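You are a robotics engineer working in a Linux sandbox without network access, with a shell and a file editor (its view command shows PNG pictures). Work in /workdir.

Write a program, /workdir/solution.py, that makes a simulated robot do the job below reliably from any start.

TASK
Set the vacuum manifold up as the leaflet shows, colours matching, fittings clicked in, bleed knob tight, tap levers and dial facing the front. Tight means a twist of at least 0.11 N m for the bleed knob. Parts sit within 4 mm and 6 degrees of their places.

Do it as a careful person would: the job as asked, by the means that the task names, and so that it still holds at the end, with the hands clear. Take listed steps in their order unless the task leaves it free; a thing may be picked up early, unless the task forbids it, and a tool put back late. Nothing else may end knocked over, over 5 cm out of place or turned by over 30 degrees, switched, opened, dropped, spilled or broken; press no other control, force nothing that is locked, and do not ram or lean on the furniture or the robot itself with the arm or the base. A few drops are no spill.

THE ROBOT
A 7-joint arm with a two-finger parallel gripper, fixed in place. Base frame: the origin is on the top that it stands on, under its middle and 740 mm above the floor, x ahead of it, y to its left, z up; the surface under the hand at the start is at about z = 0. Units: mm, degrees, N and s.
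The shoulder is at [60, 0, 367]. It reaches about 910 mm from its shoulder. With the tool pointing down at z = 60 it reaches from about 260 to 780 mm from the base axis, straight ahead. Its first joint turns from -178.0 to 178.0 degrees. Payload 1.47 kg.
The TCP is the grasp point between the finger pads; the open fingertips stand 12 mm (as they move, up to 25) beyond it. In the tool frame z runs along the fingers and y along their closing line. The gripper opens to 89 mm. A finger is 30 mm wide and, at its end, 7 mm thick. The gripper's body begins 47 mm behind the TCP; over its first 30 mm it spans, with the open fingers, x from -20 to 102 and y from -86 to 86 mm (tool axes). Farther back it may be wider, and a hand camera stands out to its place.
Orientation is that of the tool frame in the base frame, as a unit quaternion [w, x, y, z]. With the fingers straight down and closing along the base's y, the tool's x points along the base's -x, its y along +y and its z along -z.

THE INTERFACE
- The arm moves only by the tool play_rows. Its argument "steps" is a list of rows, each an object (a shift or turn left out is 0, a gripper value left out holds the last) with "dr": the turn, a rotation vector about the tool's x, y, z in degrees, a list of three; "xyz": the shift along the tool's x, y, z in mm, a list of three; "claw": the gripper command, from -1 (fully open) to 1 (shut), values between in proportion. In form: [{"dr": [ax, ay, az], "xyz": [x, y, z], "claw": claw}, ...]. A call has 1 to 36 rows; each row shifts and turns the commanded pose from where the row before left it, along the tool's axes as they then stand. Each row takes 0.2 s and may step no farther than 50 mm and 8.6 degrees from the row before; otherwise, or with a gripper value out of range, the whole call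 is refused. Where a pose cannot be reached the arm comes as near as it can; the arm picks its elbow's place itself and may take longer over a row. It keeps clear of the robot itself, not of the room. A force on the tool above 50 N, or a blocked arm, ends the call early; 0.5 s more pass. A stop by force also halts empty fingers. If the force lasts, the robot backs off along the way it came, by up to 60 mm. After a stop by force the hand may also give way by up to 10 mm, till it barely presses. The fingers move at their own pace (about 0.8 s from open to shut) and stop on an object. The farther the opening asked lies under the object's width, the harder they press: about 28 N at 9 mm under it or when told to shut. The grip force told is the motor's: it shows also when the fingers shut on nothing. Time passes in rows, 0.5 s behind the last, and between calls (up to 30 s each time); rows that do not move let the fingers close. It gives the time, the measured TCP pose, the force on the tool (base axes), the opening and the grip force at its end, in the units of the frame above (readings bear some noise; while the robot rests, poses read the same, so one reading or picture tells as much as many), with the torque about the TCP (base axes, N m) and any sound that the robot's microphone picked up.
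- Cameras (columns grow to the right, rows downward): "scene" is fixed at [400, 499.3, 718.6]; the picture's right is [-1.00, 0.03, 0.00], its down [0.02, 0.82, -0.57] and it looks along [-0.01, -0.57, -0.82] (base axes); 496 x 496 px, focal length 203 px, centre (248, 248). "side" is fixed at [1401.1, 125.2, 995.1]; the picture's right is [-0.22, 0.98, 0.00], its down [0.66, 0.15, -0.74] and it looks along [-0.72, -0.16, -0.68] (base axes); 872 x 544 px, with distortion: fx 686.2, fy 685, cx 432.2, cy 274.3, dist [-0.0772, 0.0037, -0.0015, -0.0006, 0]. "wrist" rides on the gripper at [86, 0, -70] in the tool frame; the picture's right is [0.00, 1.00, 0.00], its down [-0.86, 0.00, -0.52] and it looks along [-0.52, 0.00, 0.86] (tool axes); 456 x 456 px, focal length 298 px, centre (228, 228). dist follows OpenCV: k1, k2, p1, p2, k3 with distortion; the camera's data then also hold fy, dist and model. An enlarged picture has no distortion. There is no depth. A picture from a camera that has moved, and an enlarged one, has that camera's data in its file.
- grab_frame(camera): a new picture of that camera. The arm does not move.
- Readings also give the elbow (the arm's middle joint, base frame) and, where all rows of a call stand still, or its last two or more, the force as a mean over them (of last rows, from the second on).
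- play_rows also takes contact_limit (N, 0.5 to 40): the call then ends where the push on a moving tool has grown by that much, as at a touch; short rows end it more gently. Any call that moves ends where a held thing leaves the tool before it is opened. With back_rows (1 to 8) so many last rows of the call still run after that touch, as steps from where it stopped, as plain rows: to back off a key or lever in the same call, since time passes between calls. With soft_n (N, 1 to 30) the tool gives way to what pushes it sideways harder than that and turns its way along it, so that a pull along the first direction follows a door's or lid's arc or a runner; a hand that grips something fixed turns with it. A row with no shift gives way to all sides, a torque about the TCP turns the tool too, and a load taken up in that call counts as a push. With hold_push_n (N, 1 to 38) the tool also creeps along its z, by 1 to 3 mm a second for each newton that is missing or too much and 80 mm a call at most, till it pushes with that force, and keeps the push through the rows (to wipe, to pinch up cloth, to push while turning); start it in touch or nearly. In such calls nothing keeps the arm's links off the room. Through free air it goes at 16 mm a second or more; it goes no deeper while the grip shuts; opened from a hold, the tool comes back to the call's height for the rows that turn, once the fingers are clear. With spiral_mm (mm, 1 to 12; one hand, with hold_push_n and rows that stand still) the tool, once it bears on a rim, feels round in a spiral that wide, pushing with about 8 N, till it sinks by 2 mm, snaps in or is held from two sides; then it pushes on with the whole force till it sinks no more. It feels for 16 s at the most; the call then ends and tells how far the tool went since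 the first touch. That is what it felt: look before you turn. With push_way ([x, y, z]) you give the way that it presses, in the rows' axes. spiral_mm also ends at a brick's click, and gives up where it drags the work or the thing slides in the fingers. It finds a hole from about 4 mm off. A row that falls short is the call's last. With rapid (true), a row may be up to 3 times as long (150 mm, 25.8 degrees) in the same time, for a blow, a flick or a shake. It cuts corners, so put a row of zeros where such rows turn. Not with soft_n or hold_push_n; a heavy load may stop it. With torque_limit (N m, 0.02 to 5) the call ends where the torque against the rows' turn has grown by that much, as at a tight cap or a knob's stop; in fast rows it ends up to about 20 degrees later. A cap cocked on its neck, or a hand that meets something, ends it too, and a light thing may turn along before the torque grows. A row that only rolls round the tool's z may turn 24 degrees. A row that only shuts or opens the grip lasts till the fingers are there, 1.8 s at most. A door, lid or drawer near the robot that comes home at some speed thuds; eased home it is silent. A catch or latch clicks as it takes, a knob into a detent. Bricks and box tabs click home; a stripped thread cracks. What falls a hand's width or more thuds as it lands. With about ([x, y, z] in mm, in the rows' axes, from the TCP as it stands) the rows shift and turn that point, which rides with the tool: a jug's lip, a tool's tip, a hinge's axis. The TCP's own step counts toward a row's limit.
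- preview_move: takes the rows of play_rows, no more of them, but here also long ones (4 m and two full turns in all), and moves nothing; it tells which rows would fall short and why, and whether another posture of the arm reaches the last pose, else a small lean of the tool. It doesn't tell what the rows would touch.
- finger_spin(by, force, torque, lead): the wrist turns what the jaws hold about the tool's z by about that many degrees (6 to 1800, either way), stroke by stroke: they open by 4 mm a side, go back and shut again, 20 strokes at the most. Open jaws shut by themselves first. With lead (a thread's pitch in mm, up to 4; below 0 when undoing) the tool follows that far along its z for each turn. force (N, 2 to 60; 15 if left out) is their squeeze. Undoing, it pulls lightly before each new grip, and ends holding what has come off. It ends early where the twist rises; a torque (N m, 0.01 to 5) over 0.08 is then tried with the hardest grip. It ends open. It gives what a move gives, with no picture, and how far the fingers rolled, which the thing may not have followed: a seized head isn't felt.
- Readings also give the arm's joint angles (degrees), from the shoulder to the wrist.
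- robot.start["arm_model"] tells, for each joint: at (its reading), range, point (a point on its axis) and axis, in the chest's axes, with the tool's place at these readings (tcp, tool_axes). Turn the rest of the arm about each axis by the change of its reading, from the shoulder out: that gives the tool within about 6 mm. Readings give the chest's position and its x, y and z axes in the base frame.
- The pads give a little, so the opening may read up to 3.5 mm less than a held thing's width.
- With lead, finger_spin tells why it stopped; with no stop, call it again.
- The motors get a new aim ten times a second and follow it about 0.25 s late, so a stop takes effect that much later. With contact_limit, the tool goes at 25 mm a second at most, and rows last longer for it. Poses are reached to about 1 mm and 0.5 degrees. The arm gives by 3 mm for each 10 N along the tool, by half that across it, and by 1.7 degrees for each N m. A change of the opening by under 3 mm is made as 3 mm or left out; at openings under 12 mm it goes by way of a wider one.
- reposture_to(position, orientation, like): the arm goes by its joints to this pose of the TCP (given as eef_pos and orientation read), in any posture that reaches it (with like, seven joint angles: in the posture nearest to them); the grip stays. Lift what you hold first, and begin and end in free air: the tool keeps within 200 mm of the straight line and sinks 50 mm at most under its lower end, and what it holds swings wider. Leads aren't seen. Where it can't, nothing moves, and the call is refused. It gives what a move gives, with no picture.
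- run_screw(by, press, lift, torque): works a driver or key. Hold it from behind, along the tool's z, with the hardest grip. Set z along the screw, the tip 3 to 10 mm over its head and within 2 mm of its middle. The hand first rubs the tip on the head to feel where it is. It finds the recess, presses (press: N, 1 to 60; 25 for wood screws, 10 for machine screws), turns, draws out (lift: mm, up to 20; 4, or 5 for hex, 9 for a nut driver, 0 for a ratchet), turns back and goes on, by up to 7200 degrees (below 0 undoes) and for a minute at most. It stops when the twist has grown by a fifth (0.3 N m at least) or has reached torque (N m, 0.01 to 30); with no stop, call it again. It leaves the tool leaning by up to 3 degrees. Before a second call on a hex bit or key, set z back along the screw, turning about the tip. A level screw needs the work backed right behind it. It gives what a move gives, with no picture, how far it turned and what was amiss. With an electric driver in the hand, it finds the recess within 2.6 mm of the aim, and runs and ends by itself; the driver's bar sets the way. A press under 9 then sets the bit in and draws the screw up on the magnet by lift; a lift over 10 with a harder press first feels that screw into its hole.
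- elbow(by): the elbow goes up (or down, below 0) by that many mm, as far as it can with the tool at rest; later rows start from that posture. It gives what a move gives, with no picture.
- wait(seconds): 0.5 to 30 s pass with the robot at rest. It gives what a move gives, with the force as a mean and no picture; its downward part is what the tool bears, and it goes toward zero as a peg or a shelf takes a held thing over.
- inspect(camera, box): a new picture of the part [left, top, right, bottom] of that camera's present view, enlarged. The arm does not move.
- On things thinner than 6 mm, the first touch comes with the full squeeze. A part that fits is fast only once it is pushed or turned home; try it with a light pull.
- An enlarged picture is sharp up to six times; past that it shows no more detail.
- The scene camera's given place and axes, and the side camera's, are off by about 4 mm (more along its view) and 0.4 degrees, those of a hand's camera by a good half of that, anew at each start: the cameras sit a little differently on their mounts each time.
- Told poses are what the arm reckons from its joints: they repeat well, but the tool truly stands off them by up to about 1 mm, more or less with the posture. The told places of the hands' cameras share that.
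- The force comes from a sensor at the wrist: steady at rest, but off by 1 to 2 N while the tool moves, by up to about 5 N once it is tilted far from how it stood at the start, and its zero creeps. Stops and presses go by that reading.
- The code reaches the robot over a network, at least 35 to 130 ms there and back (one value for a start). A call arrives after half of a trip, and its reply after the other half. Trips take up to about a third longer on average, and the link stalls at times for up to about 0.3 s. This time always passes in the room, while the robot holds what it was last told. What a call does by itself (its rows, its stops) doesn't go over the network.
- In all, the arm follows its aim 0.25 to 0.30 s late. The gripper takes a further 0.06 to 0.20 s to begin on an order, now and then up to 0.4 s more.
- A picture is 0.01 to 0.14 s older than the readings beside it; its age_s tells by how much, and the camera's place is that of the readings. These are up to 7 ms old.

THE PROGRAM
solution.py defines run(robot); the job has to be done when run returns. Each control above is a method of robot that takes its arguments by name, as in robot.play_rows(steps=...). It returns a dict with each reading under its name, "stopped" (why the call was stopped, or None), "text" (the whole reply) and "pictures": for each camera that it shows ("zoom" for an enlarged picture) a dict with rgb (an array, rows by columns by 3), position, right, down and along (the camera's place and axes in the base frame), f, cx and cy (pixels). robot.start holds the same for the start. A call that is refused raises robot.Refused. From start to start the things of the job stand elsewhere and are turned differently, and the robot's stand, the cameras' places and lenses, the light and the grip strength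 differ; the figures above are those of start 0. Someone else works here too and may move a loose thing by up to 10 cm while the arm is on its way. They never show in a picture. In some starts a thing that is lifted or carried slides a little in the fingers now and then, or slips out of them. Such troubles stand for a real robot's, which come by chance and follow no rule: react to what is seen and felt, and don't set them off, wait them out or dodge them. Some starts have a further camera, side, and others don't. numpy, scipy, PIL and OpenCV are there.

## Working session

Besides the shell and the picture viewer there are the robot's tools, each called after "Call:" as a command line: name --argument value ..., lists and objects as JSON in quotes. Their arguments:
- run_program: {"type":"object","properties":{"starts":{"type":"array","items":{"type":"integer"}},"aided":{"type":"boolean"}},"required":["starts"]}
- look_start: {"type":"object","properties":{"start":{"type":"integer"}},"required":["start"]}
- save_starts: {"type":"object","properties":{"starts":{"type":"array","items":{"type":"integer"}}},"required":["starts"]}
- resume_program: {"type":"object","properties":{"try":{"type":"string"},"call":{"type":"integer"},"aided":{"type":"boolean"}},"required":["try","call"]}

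Start 0 reads:
t: 0.0
eef_pos: [453.7, 91.8, 272.2]
orientation: [0.0, 0.0, 1.0, 0.001]
contact_force: [0.0, 0.0, 0.0]
moment: [0.0, 0.0, 0.0]
grip_width: 88.8
grasp_force: 0.0
joint angles: [89.7, -28.9, -71.1, 134.1, -31.8, 60.2, -141.9]
elbow: [109.0, -126.9, 632.1]
chest position: [-0.1, 0.0, 367.0]
chest axes: [[1.0, 0.0, 0.0], [0.0, 1.0, 0.0], [0.0, 0.0, 1.0]]
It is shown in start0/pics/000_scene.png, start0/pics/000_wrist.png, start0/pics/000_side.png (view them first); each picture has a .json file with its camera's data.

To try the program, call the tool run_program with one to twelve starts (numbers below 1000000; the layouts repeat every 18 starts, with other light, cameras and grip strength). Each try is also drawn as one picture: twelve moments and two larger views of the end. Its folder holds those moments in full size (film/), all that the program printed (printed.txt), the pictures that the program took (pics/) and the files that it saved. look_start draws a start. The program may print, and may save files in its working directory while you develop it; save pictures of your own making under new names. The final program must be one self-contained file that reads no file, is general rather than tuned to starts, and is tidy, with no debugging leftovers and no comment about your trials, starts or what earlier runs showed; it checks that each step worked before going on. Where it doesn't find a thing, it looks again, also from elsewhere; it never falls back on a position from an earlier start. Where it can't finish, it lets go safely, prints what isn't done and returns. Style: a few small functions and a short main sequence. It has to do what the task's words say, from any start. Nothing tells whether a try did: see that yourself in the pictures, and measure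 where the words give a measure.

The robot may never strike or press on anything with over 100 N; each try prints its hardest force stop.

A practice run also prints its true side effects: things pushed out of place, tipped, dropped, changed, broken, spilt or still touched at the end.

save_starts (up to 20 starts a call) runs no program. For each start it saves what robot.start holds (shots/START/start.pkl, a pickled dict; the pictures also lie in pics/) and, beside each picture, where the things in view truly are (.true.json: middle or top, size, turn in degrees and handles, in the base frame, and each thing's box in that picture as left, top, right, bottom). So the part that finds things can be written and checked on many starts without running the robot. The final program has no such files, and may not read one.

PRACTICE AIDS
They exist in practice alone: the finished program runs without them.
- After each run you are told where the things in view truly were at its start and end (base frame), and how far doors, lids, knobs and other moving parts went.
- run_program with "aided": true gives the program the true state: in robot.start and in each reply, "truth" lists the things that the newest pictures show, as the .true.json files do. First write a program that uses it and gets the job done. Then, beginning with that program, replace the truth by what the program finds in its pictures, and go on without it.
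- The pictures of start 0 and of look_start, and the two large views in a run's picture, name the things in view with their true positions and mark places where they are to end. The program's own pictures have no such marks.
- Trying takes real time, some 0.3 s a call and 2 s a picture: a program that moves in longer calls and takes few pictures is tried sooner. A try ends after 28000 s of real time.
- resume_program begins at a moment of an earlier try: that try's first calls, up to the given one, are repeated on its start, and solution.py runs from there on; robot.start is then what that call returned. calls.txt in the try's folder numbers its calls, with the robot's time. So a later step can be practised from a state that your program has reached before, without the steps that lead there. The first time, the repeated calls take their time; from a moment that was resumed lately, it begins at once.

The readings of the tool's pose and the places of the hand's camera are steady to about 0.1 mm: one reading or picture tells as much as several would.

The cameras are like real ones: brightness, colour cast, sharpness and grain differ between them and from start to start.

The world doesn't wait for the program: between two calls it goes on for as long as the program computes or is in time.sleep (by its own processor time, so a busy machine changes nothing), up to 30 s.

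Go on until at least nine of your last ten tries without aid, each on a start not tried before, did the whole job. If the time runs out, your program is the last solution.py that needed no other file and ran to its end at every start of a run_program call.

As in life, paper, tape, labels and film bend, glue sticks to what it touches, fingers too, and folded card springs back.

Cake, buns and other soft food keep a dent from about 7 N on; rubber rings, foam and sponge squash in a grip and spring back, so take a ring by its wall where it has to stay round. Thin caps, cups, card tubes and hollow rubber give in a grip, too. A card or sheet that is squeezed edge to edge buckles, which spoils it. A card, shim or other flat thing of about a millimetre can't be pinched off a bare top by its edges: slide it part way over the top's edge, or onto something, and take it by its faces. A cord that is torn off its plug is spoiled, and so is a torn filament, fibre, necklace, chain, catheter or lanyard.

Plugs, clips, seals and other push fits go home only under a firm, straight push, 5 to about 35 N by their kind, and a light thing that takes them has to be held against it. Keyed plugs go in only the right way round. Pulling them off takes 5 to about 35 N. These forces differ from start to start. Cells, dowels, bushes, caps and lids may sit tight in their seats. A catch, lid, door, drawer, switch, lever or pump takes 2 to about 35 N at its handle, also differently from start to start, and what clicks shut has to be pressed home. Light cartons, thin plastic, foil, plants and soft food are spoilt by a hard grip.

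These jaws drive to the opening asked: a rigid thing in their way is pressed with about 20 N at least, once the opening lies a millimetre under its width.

```bash
cd /workdir; ls -laR . | head -50; for f in start0/pics/*.json; do echo $f; cat $f; echo; done; nproc; free -g; python3 -c "import numpy, scipy, cv2, PIL, sys; print(sys.version, numpy.__version__, scipy.__version__, cv2.__version__, PIL.__version__)"
```

```text
.:
total 16
drwxr-xr-x  4 agent agent 4096 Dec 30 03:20 .
drwxr-xr-x 22 root  root  4096 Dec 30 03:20 ..
drwxr-xr-x  2 agent agent 4096 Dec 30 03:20 pics
drwxr-xr-x  3 agent agent 4096 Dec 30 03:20 start0

./pics:
total 8
drwxr-xr-x 2 agent agent 4096 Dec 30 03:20 .
drwxr-xr-x 4 agent agent 4096 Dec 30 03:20 ..

./start0:
total 12
drwxr-xr-x 3 agent agent 4096 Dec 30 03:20 .
drwxr-xr-x 4 agent agent 4096 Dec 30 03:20 ..
drwxr-xr-x 2 agent agent 4096 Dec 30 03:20 pics

./start0/pics:
total 1256
drwxr-xr-x 2 agent agent   4096 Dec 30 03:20 .
drwxr-xr-x 3 agent agent   4096 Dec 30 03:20 ..
-rw-r--r-- 1 agent agent    195 Jan  1  1970 000_scene.json
-rw-r--r-- 1 agent agent 316053 Jan  1  1970 000_scene.png
-rw-r--r-- 1 agent agent    272 Jan  1  1970 000_side.json
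-rw-r--r-- 1 agent agent 700503 Jan  1  1970 000_side.png
-rw-r--r-- 1 agent agent    193 Jan  1  1970 000_wrist.json
-rw-r--r-- 1 agent agent 241496 Jan  1  1970 000_wrist.png
start0/pics/000_scene.json
{"position": [400.0, 499.3, 718.6], "right": [-0.9997, 0.0252, 0.0], "down": [0.0208, 0.8224, -0.5685], "along": [-0.0143, -0.5683, -0.8227], "f": 202.9, "cx": 248.0, "cy": 248.0, "age_s": 0.107}
start0/pics/000_side.json
{"position": [1401.1, 125.2, 995.1], "right": [-0.2166, 0.9763, 0.0], "down": [0.6592, 0.1463, -0.7376], "along": [-0.72, -0.1598, -0.6753], "f": 686.2, "cx": 432.2, "cy": 274.3, "fy": 685.0, "dist": [-0.0772, 0.0037, -0.0015, -0.0006, 0], "model": "radial", "age_s": 0.1}
start0/pics/000_wrist.json
{"position": [368.1, 92.4, 342.2], "right": [-0.0009, 1.0, -0.0015], "down": [0.8553, 0.0015, 0.5181], "along": [0.5181, -0.0008, -0.8553], "f": 298.0, "cx": 228.0, "cy": 228.0, "age_s": 0.086}
2
               total        used        free      shared  buff/cache   available
Mem:               3           0           3           0           0           3
Swap:              0           0           0
3.13.15 (main, Aug  5 2026, 12:25:43) [GCC 15.3.0] 2.3.5 1.16.1 4.12.0 12.3.0
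```

View /workdir/start0/pics/000_scene.png

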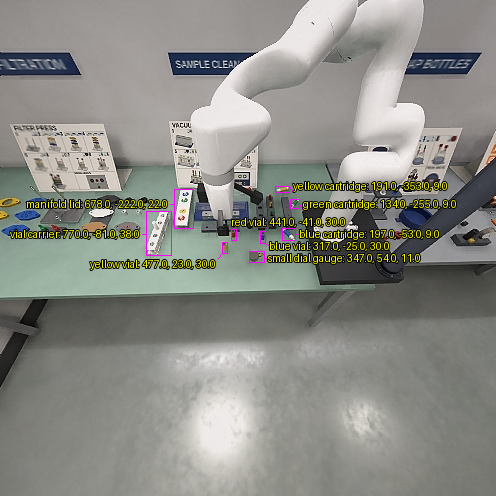

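View /workdir/start0/pics/000_wrist.png

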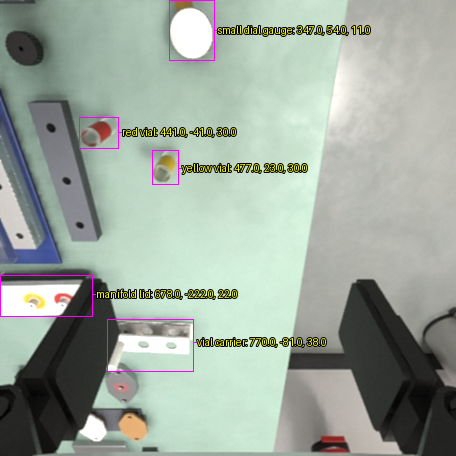

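View /workdir/start0/pics/000_side.png

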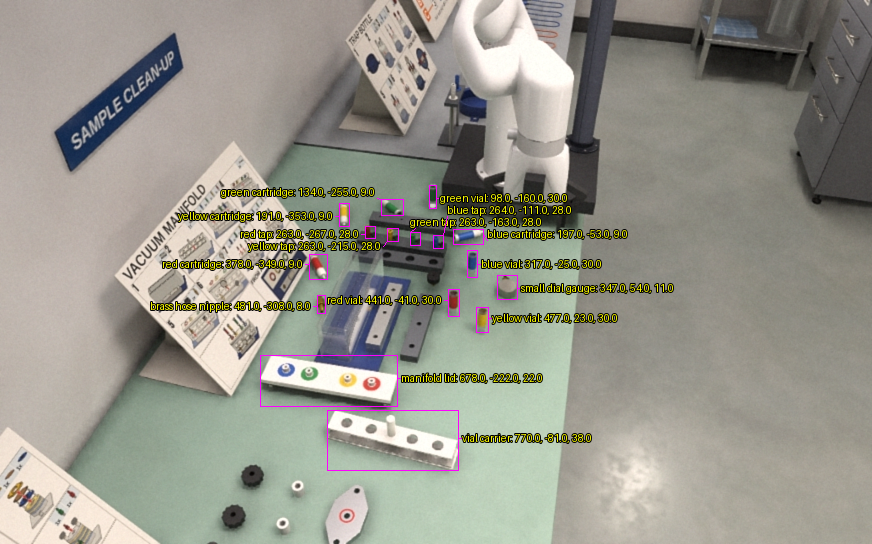

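Call:
save_starts --starts '[0,1,2,3,4,5,6,7,8,9,10,11,12,13,14,15,16,17]'

```text
shots/0: start.pkl, pics/000_scene.true.json, pics/000_wrist.true.json, pics/000_side.true.json
shots/1: start.pkl, pics/000_scene.true.json, pics/000_wrist.true.json, pics/000_side.true.json
shots/2: start.pkl, pics/000_scene.true.json, pics/000_wrist.true.json, pics/000_side.true.json
shots/3: start.pkl, pics/000_scene.true.json, pics/000_wrist.true.json, pics/000_side.true.json
shots/4: start.pkl, pics/000_scene.true.json, pics/000_wrist.true.json, pics/000_side.true.json
shots/5: start.pkl, pics/000_scene.true.json, pics/000_wrist.true.json, pics/000_side.true.json
shots/6: start.pkl, pics/000_scene.true.json, pics/000_wrist.true.json, pics/000_side.true.json
shots/7: start.pkl, pics/000_scene.true.json, pics/000_wrist.true.json, pics/000_side.true.json
shots/8: start.pkl, pics/000_scene.true.json, pics/000_wrist.true.json, pics/000_side.true.json
shots/9: start.pkl, pics/000_scene.true.json, pics/000_wrist.true.json, pics/000_side.true.json
shots/10: start.pkl, pics/000_scene.true.json, pics/000_wrist.true.json, pics/000_side.true.json
shots/11: start.pkl, pics/000_scene.true.json, pics/000_wrist.true.json, pics/000_side.true.json
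shots/12: start.pkl, pics/000_scene.true.json, pics/000_wrist.true.json, pics/000_side.true.json
shots/13: start.pkl, pics/000_scene.true.json, pics/000_wrist.true.json, pics/000_side.true.json
shots/14: start.pkl, pics/000_scene.true.json, pics/000_wrist.true.json, pics/000_side.true.json
shots/15: start.pkl, pics/000_scene.true.json, pics/000_wrist.true.json, pics/000_side.true.json
shots/16: start.pkl, pics/000_scene.true.json, pics/000_wrist.true.json, pics/000_side.true.json
shots/17: start.pkl, pics/000_scene.true.json, pics/000_wrist.true.json, pics/000_side.true.json
```

```bash
cd /workdir; ls -R shots/0; cat shots/0/pics/000_side.true.json; echo; cat shots/0/pics/000_scene.true.json; echo; python3 -c "
import pickle
d=pickle.load(open('shots/0/start.pkl','rb'))
for k,v in d.items():
    if k=='pictures':
        for c,p in v.items(): print(c,{a:(b if a!='rgb' else b.shape) for a,b in p.items()})
    else: print(k,':',v)
"
```

```text
shots/0:
pics
start.pkl

shots/0/pics:
000_scene.json
000_scene.png
000_scene.true.json
000_side.json
000_side.png
000_side.true.json
000_wrist.json
000_wrist.png
000_wrist.true.json
{"time_s": 0.0, "things": [{"name": "vial carrier", "centre": [770.0, -81.0, 38.0], "size": [223.0, 41.0, 76.0], "yaw": -94.0, "tilt": 0, "foot_top_z": [0.0, 76.0], "box": [327, 410, 458, 470]}, {"name": "manifold lid", "centre": [678.0, -222.0, 22.0], "size": [240.0, 58.0, 43.0], "yaw": -88.0, "tilt": 0, "foot_top_z": [0.0, 43.0], "box": [260, 355, 397, 406]}, {"name": "red vial", "centre": [441.0, -41.0, 30.0], "size": [19.0, 19.0, 60.0], "yaw": -175.0, "tilt": 0, "foot_top_z": [0.0, 60.0], "box": [448, 289, 459, 316]}, {"name": "yellow vial", "centre": [477.0, 23.0, 30.0], "size": [19.0, 19.0, 60.0], "yaw": -148.0, "tilt": 0, "foot_top_z": [0.0, 60.0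], "box": [476, 307, 488, 332]}, {"name": "green vial", "centre": [98.0, -160.0, 30.0], "size": [19.0, 19.0, 60.0], "yaw": 165.0, "tilt": 0, "foot_top_z": [0.0, 60.0], "box": [429, 185, 436, 208]}, {"name": "blue vial", "centre": [317.0, -25.0, 30.0], "size": [19.0, 19.0, 60.0], "yaw": -172.0, "tilt": 0, "foot_top_z": [0.0, 60.0], "box": [467, 250, 477, 277]}, {"name": "red tap", "centre": [263.0, -267.0, 28.0], "size": [16.0, 22.0, 35.0], "yaw": 180.0, "tilt": 0, "foot_top_z": [10.0, 45.0], "box": [365, 226, 375, 238]}, {"name": "red cartridge", "centre": [378.0, -349.0, 9.0], "size": [18.0, 18.0, 72.0], "yaw": 39.0, "tilt": 90, "foot_top_z": [0.0, 18.0], "box": [309, 254, 327, 279]}, {"name": "yellow tap", "centre": [263.0, -215.0, 28.0], "size": [16.0, 22.0, 35.0], "yaw": 180.0, "tilt": 0, "foot_top_z": [10.0, 45.0], "box": [387, 228, 398, 241]}, {"name": "yellow cartridge", "centre": [191.0, -353.0, 9.0], "size": [18.0, 18.0, 72.0], "yaw": 19.0, "tilt": 90, "foot_top_z": [0.0, 18.0], "box": [339, 203, 349, 226]}, {"name": "green tap", "centre": [263.0, -163.0, 28.0], "size": [16.0, 22.0, 35.0], "yaw": 180.0, "tilt": 0, "foot_top_z": [10.0, 45.0], "box": [410, 232, 420, 245]}, {"name": "green cartridge", "centre": [134.0, -255.0, 9.0], "size": [18.0, 18.0, 72.0], "yaw": -128.0, "tilt": 90, "foot_top_z": [0.0, 18.0], "box": [381, 199, 403, 215]}, {"name": "blue tap", "centre": [264.0, -111.0, 28.0], "size": [16.0, 22.0, 35.0], "yaw": 180.0, "tilt": 0, "foot_top_z": [10.0, 45.0], "box": [433, 235, 443, 248]}, {"name": "blue cartridge", "centre": [197.0, -53.0, 9.0], "size": [18.0, 18.0, 72.0], "yaw": 124.0, "tilt": 90, "foot_top_z": [0.0, 18.0], "box": [453, 229, 483, 244]}, {"name": "brass hose nipple", "centre": [481.0, -308.0, 8.0], "size": [16.0, 16.0, 46.0], "yaw":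 115.0, "tilt": 90, "foot_top_z": [-2.0, 18.0], "box": [317, 295, 325, 313]}, {"name": "small dial gauge", "centre": [347.0, 54.0, 11.0], "size": [40.0, 22.0, 60.0], "yaw": 104.0, "tilt": 90, "foot_top_z": [0.0, 22.0], "box": [497, 275, 517, 299]}]}
{"time_s": 0.0, "things": [{"name": "vial carrier", "centre": [770.0, -81.0, 38.0], "size": [223.0, 41.0, 76.0], "yaw": -94.0, "tilt": 0, "foot_top_z": [0.0, 76.0], "box": [146, 211, 171, 255]}, {"name": "manifold lid", "centre": [678.0, -222.0, 22.0], "size": [240.0, 58.0, 43.0], "yaw": -88.0, "tilt": 0, "foot_top_z": [0.0, 43.0], "box": [174, 189, 193, 228]}, {"name": "red vial", "centre": [441.0, -41.0, 30.0], "size": [19.0, 19.0, 60.0], "yaw": -175.0, "tilt": 0, "foot_top_z": [0.0, 60.0], "box": [231, 229, 236, 240]}, {"name": "yellow vial", "centre": [477.0, 23.0, 30.0], "size": [19.0, 19.0, 60.0], "yaw": -148.0, "tilt": 0, "foot_top_z": [0.0, 60.0], "box": [222, 242, 227, 253]}, {"name": "green vial", "centre": [98.0, -160.0, 30.0], "size": [19.0, 19.0, 60.0], "yaw": 165.0, "tilt": 0, "foot_top_z": [0.0, 60.0]}, {"name": "blue vial", "centre": [317.0, -25.0, 30.0], "size": [19.0, 19.0, 60.0], "yaw": -172.0, "tilt": 0, "foot_top_z": [0.0, 60.0], "box": [260, 231, 265, 243]}, {"name": "red tap", "centre": [263.0, -267.0, 28.0], "size": [16.0, 22.0, 35.0], "yaw": 180.0, "tilt": 0, "foot_top_z": [10.0, 45.0]}, {"name": "red cartridge", "centre": [378.0, -349.0, 9.0], "size": [18.0, 18.0, 72.0], "yaw": 39.0, "tilt": 90, "foot_top_z": [0.0, 18.0]}, {"name": "yellow tap", "centre": [263.0, -215.0, 28.0], "size": [16.0, 22.0, 35.0], "yaw": 180.0, "tilt": 0, "foot_top_z": [10.0, 45.0]}, {"name": "yellow cartridge", "centre": [191.0, -353.0, 9.0], "size": [18.0, 18.0, 72.0], "yaw": 19.0, "tilt": 90, "foot_top_z": [0.0, 18.0], "box":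 [275, 186, 289, 192]}, {"name": "green tap", "centre": [263.0, -163.0, 28.0], "size": [16.0, 22.0, 35.0], "yaw": 180.0, "tilt": 0, "foot_top_z": [10.0, 45.0]}, {"name": "green cartridge", "centre": [134.0, -255.0, 9.0], "size": [18.0, 18.0, 72.0], "yaw": -128.0, "tilt": 90, "foot_top_z": [0.0, 18.0], "box": [290, 199, 299, 208]}, {"name": "blue tap", "centre": [264.0, -111.0, 28.0], "size": [16.0, 22.0, 35.0], "yaw": 180.0, "tilt": 0, "foot_top_z": [10.0, 45.0]}, {"name": "blue cartridge", "centre": [197.0, -53.0, 9.0], "size": [18.0, 18.0, 72.0], "yaw": 124.0, "tilt": 90, "foot_top_z": [0.0, 18.0], "box": [282, 228, 295, 240]}, {"name": "brass hose nipple", "centre": [481.0, -308.0, 8.0], "size": [16.0, 16.0, 46.0], "yaw": 115.0, "tilt": 90, "foot_top_z": [-2.0, 18.0]}, {"name": "small dial gauge", "centre": [347.0, 54.0, 11.0], "size": [40.0, 22.0, 60.0], "yaw": 104.0, "tilt": 90, "foot_top_z": [0.0, 22.0], "box": [249, 251, 264, 262]}]}
stopped : None
text : t: 0.0
eef_pos: [453.7, 91.8, 272.2]
orientation: [0.0, 0.0, 1.0, 0.001]
contact_force: [0.0, 0.0, 0.0]
moment: [0.0, 0.0, 0.0]
grip_width: 88.8
grasp_force: 0.0
joint angles: [89.7, -28.9, -71.1, 134.1, -31.8, 60.2, -141.9]
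elbow: [109.0, -126.9, 632.1]
chest position: [-0.1, 0.0, 367.0]
chest axes: [[1.0, 0.0, 0.0], [0.0, 1.0, 0.0], [0.0, 0.0, 1.0]]
t : 0.0
eef_pos : [453.7, 91.8, 272.2]
orientation : [0.0, 0.0, 1.0, 0.001]
contact_force : [0.0, 0.0, 0.0]
moment : [0.0, 0.0, 0.0]
grip_width : 88.8
grasp_force : 0.0
joint angles : [89.7, -28.9, -71.1, 134.1, -31.8, 60.2, -141.9]
elbow : [109.0, -126.9, 632.1]
chest position : [-0.1, 0.0, 367.0]
chest axes : [[1.0, 0.0, 0.0], [0.0, 1.0, 0.0], [0.0, 0.0, 1.0]]
scene {'position': array([400. , 499.3, 718.6]), 'right': array([-0.9997,  0.0252,  0.    ]), 'down': array([ 0.0208,  0.8224, -0.5685]), 'along': array([-0.0143, -0.5683, -0.8227]), 'f': 202.9, 'cx': 248.0, 'cy': 248.0, 'age_s': 0.107, 'rgb': (496, 496, 3)}
wrist {'position': array([368.1,  92.4, 342.2]), 'right': array([-9.0e-04,  1.0e+00, -1.5e-03]), 'down': array([0.8553, 0.0015, 0.5181]), 'along': array([ 5.181e-01, -8.000e-04, -8.553e-01]), 'f': 298.0, 'cx': 228.0, 'cy': 228.0, 'age_s': 0.086, 'rgb': (456, 456, 3)}
side {'position': array([1401.1,  125.2,  995.1]), 'right': array([-0.2166,  0.9763,  0.    ]), 'down': array([ 0.6592,  0.1463, -0.7376]), 'along': array([-0.72  , -0.1598, -0.6753]), 'f': 686.2, 'cx': 432.2, 'cy': 274.3, 'fy': 685.0, 'dist': array([-0.0772,  0.0037, -0.0015, -0.0006,  0.    ]), 'model': 'radial', 'age_s': 0.1, 'rgb': (544, 872, 3)}
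arm_model : {'at': [89.67, -28.92, -71.11, 134.08, -31.79, 60.17, -141.9], 'range': [[-175.0, 175.0], [-116.0, 118.0], [-175.0, 175.0], [-3.0, 181.0], [-175.0, 175.0], [-95.0, 178.0], [-175.0, 175.0]], 'point': [[60.0, 0.0, 0.0], [60.0, 0.0, 0.0], [59.2, -141.7, 256.5], [108.9, -127.1, 264.7], [393.7, 44.5, 151.8], [393.7, 44.5, 151.8], [453.6, 91.6, 54.9]], 'axis': [[0.0, 0.0, 1.0], [-1.0, 0.0058, 0.0], [-0.0028, -0.4836, 0.8753], [-0.3189, 0.83, 0.4576], [0.6828, 0.5361, -0.4964], [-0.6174, 0.7867, 0.0003], [0.0008, 0.001, -1.0]], 'slides': [False, False, False, False, False, False, False], 'tcp': [453.7, 91.7, -94.9], 'tool_axes': [[-1.0, -0.0005, -0.0008], [-0.0005, 1.0, 0.001], [0.0008, 0.001, -1.0]]}
```

```bash
cd /workdir; cat > /tmp/mont.py <<'E'
import pickle, numpy as np, json, glob
from PIL import Image
ims=[]
for s in range(18):
    d=pickle.load(open(f'shots/{s}/start.pkl','rb'))
    print(s, d['eef_pos'], d['orientation'], d['joint angles'], d['chest position'], d['grip_width'])
    for c,p in d['pictures'].items():
        print('    ',c,p['rgb'].shape,p['position'],p['along'],p['f'],p.get('dist'))
E
python3 /tmp/mont.py
```

```text
0 [453.7, 91.8, 272.2] [0.0, 0.0, 1.0, 0.001] [89.7, -28.9, -71.1, 134.1, -31.8, 60.2, -141.9] [-0.1, 0.0, 367.0] 88.8
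     scene (496, 496, 3) [400.  499.3 718.6] [-0.0143 -0.5683 -0.8227] 202.9 None
     wrist (456, 456, 3) [368.1  92.4 342.2] [ 5.181e-01 -8.000e-04 -8.553e-01] 298.0 None
     side (544, 872, 3) [1401.1  125.2  995.1] [-0.72   -0.1598 -0.6753] 686.2 [-0.0772  0.0037 -0.0015 -0.0006  0.    ]
1 [427.1, -119.7, 310.7] [0.0, -0.002, 1.0, -0.001] [-50.2, -17.4, 30.0, 135.1, 9.8, 60.3, 153.7] [-0.1, 0.2, 366.8] 88.8
     scene (496, 496, 3) [220.6 499.3 550.2] [ 0.4594 -0.5849 -0.6685] 218.9 None
     wrist (456, 456, 3) [ 341.9 -119.5  380.8] [ 0.517  0.    -0.856] 298.0 None
     side (544, 872, 3) [ 745.4 -765.8  735.1] [-0.3216  0.6946 -0.6435] 657.2 [-0.0772  0.0037 -0.0015 -0.0006  0.    ]
2 [295.4, 389.9, 291.9] [0.001, 0.0, 1.0, 0.0] [52.2, -0.5, 6.7, 123.6, 0.0, 56.9, -121.1] [-0.0, 0.0, 367.0] 88.7
     scene (496, 496, 3) [400.  499.7 558.4] [ 0.0175 -0.2894 -0.957 ] 251.9 None
     wrist (456, 456, 3) [209.7 390.7 361.9] [ 5.179e-01  5.000e-04 -8.554e-01] 298.0 None
     side (544, 872, 3) [1131.8    3.7  783.8] [-0.6768  0.2721 -0.684 ] 591.8 [-0.0772  0.0037 -0.0015 -0.0006  0.    ]
3 [397.2, 145.5, 274.0] [0.0, 0.0, 1.0, 0.0] [71.9, -23.0, -46.2, 141.9, -19.9, 56.2, -140.5] [0.1, -0.1, 367.1] 88.8
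     scene (496, 496, 3) [220.3 499.5 558.5] [ 0.2977 -0.4108 -0.8617] 188.4 None
     wrist (456, 456, 3) [311.9 146.4 344. ] [ 0.5185 -0.     -0.8551] 298.0 None
     side (544, 872, 3) [1017.1 -395.2 1146.7] [-0.4032  0.44   -0.8024] 686.2 [-0.0772  0.0037 -0.0015 -0.0006  0.    ]
4 [232.3, 382.1, 303.9] [0.0, 0.001, 1.0, 0.0] [59.9, -8.0, 5.7, 129.6, 0.9, 58.4, -114.9] [0.1, -0.1, 367.0] 88.8
     scene (496, 496, 3) [399.8 499.7 558.4] [-0.1721 -0.2457 -0.954 ] 178.0 None
     wrist (456, 456, 3) [146.9 382.2 374.1] [ 0.5173 -0.0013 -0.8558] 298.0 None
     side (544, 872, 3) [1056.7  -19.6  858.3] [-0.6244  0.177  -0.7608] 551.5 [-0.0772  0.0037 -0.0015 -0.0006  0.    ]
5 [447.2, 119.6, 301.7] [0.0, 0.0, 1.0, 0.0] [92.9, -31.6, -67.5, 130.9, -32.0, 66.1, -136.9] [-0.0, 0.0, 366.8] 88.8
     scene (496, 496, 3) [ 50.6 499.  559.1] [ 0.4931 -0.8041 -0.3321] 217.5 None
     wrist (456, 456, 3) [360.7 120.5 371.7] [ 0.5163 -0.0012 -0.8564] 298.0 None
     side (544, 872, 3) [ 684.8 -888.1  695.4] [-0.2379  0.7343 -0.6357] 627.4 [-0.0772  0.0037 -0.0015 -0.0006  0.    ]
6 [474.2, 245.9, 288.4] [0.0, 0.0, 1.0, 0.0] [11.2, 4.8, 20.0, 118.2, -2.0, 57.3, -147.8] [0.1, -0.1, 367.0] 88.8
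     scene (496, 496, 3) [ 220.6 -499.5  718.7] [ 0.4308  0.4348 -0.7908] 218.1 None
     wrist (456, 456, 3) [389.5 246.  358.5] [ 0.5173  0.0014 -0.8558] 298.0 None
     side (544, 872, 3) [ 484.1 -807.5  827.3] [ 0.036   0.6543 -0.7554] 567.8 [-0.0772  0.0037 -0.0015 -0.0006  0.    ]
7 [457.5, -68.7, 285.3] [0.0, 0.0, 1.0, 0.0] [-98.4, -53.9, 72.5, 130.3, 51.9, 78.7, 129.4] [0.0, 0.1, 367.1] 88.8
     scene (496, 496, 3) [ 220.5 -649.2  718.8] [ 0.3488  0.6918 -0.6322] 203.2 None
     wrist (456, 456, 3) [371.9 -67.8 355.4] [ 0.5185  0.002  -0.8551] 298.0 None
     side (544, 872, 3) [ 798.6 -910.4  671.9] [-0.2991  0.7391 -0.6035] 632.5 [-0.0772  0.0037 -0.0015 -0.0006  0.    ]
8 [181.5, 465.1, 303.0] [0.0, 0.0, 1.0, 0.0] [69.3, 3.5, 6.2, 116.9, -0.5, 59.6, -104.3] [-0.1, -0.0, 367.1] 88.8
     scene (496, 496, 3) [399.8 499.6 718.4] [-0.1051 -0.3093 -0.9451] 185.5 None
     wrist (456, 456, 3) [ 95.2 465.9 373.1] [ 0.5166 -0.0016 -0.8563] 298.0 None
     side (544, 872, 3) [ 581.8 1041.6  681.9] [-0.1808 -0.7922 -0.5828] 629.0 [-0.0772  0.0037 -0.0015 -0.0006  0.    ]
9 [180.2, 343.2, 277.1] [-0.001, 0.003, 1.0, -0.001] [63.8, -16.9, 6.6, 142.8, 2.4, 54.1, -110.9] [-0.1, -0.1, 367.1] 88.8
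     scene (496, 496, 3) [399.8 499.7 718.4] [-0.1469 -0.2058 -0.9675] 206.5 None
     wrist (456, 456, 3) [ 94.9 344.9 347.2] [ 0.5155 -0.0038 -0.8569] 298.0 None
     side (544, 872, 3) [1006.7 -158.8  712.3] [-0.5889  0.4398 -0.678 ] 576.1 [-0.0772  0.0037 -0.0015 -0.0006  0.    ]
10 [459.9, 49.4, 325.7] [-0.002, 0.001, 1.0, 0.001] [88.0, -41.5, -66.9, 127.6, -38.8, 75.6, -140.8] [-0.1, -0.1, 367.1] 88.8
     scene (496, 496, 3) [400.2 499.5 718.5] [ 0.1512 -0.4303 -0.8899] 185.0 None
     wrist (456, 456, 3) [375.   49.7 396.2] [ 0.5142  0.0011 -0.8577] 298.0 None
     side (544, 872, 3) [930.4 -35.7 881.1] [-0.5106  0.3197 -0.7982] 568.8 [-0.0772  0.0037 -0.0015 -0.0006  0.    ]
11 [397.8, 113.4, 353.5] [0.001, 0.0, 1.0, 0.0] [71.9, -34.0, -44.2, 134.0, -24.0, 73.2, -139.6] [-0.0, -0.1, 367.0] 88.9
     scene (496, 496, 3) [399.8 499.4 718.5] [-0.1069 -0.4582 -0.8824] 223.4 None
     wrist (456, 456, 3) [311.1 113.3 423.6] [ 5.179e-01 -1.000e-04 -8.555e-01] 298.0 None
     side (544, 872, 3) [1022.5 -294.2  707.8] [-0.5809  0.5451 -0.6045] 674.1 [-0.0772  0.0037 -0.0015 -0.0006  0.    ]
12 [325.6, -375.0, 331.7] [0.0, -0.001, 1.0, -0.002] [-55.7, -2.1, 1.0, 118.6, -0.1, 63.3, 125.3] [0.1, 0.2, 367.1] 88.7
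     scene (496, 496, 3) [219.9 499.2 718.7] [-0.0493 -0.6981 -0.7143] 226.5 None
     wrist (456, 456, 3) [ 240.8 -375.1  401.8] [ 0.5168 -0.0024 -0.8561] 298.0 None
     side (544, 872, 3) [ 772.6 -801.9  834.7] [-0.3393  0.5927 -0.7305] 577.6 [-0.0772  0.0037 -0.0015 -0.0006  0.    ]
13 [251.2, -371.2, 330.6] [0.0, 0.0, 1.0, 0.0] [-67.0, -9.9, 4.0, 127.0, 0.8, 62.9, 116.6] [-0.2, 0.2, 366.9] 88.8
     scene (496, 496, 3) [220.  499.1 710.2] [ 0.0279 -0.73   -0.6829] 247.3 None
     wrist (456, 456, 3) [ 165.1 -371.9  400.9] [ 5.183e-01 -6.000e-04 -8.552e-01] 298.0 None
     side (544, 872, 3) [  808.1 -1156.    886.6] [-0.2828  0.7639 -0.5801] 686.2 [-0.0772  0.0037 -0.0015 -0.0006  0.    ]
14 [2.2, -453.0, 345.5] [0.0, 0.0, 1.0, 0.0] [-97.7, -3.1, 0.5, 117.3, 0.0, 65.7, 82.7] [-0.1, 0.2, 367.0] 88.8
     scene (496, 496, 3) [ 399.4 -499.8  718.5] [-0.5208  0.1505 -0.8403] 194.1 None
     wrist (456, 456, 3) [ -84.3 -453.2  415.9] [ 5.177e-01  8.000e-04 -8.556e-01] 298.0 None
     side (544, 872, 3) [ 722.8 -907.   805.6] [-0.4341  0.5308 -0.7279] 576.3 [-0.0772  0.0037 -0.0015 -0.0006  0.    ]
15 [383.7, 258.6, 363.8] [0.0, 0.0, 1.0, 0.0] [40.5, -11.8, -1.7, 123.4, -0.4, 68.4, -141.0] [0.1, -0.0, 367.1] 88.8
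     scene (496, 496, 3) [ 50.5 499.8 718.5] [ 0.4229 -0.2198 -0.8791] 228.9 None
     wrist (456, 456, 3) [298.9 258.3 434. ] [ 5.168e-01 -7.000e-04 -8.561e-01] 298.0 None
     side (544, 872, 3) [1130.4   37.3  740. ] [-0.7123  0.1535 -0.6849] 595.6 [-0.0772  0.0037 -0.0015 -0.0006  0.    ]
16 [419.0, 324.5, 294.7] [0.0, 0.001, 1.0, 0.0] [35.8, 4.6, 6.5, 117.1, -0.6, 58.4, -137.4] [0.0, -0.1, 367.0] 88.9
     scene (496, 496, 3) [ 50.6 499.5 558.6] [ 0.5187 -0.3836 -0.7641] 206.0 None
     wrist (456, 456, 3) [333.1 325.2 365. ] [ 0.517   0.0012 -0.856 ] 298.0 None
     side (544, 872, 3) [977.1 -98.8 907.7] [-0.5458  0.2687 -0.7936] 569.5 [-0.0772  0.0037 -0.0015 -0.0006  0.    ]
17 [378.2, 115.9, 265.2] [0.0, 0.0, 1.0, 0.0] [70.1, -31.2, -47.7, 147.3, -26.9, 57.8, -138.0] [0.0, -0.0, 367.2] 88.9
     scene (496, 496, 3) [ 50.5 499.6 558.5] [ 0.3842 -0.3298 -0.8623] 166.2 None
     wrist (456, 456, 3) [291.9 115.5 335.4] [ 5.189e-01 -5.000e-04 -8.549e-01] 298.0 None
     side (544, 872, 3) [1008.5 -111.2  690.9] [-0.648  0.441 -0.621] 628.6 [-0.0772  0.0037 -0.0015 -0.0006  0.    ]
```

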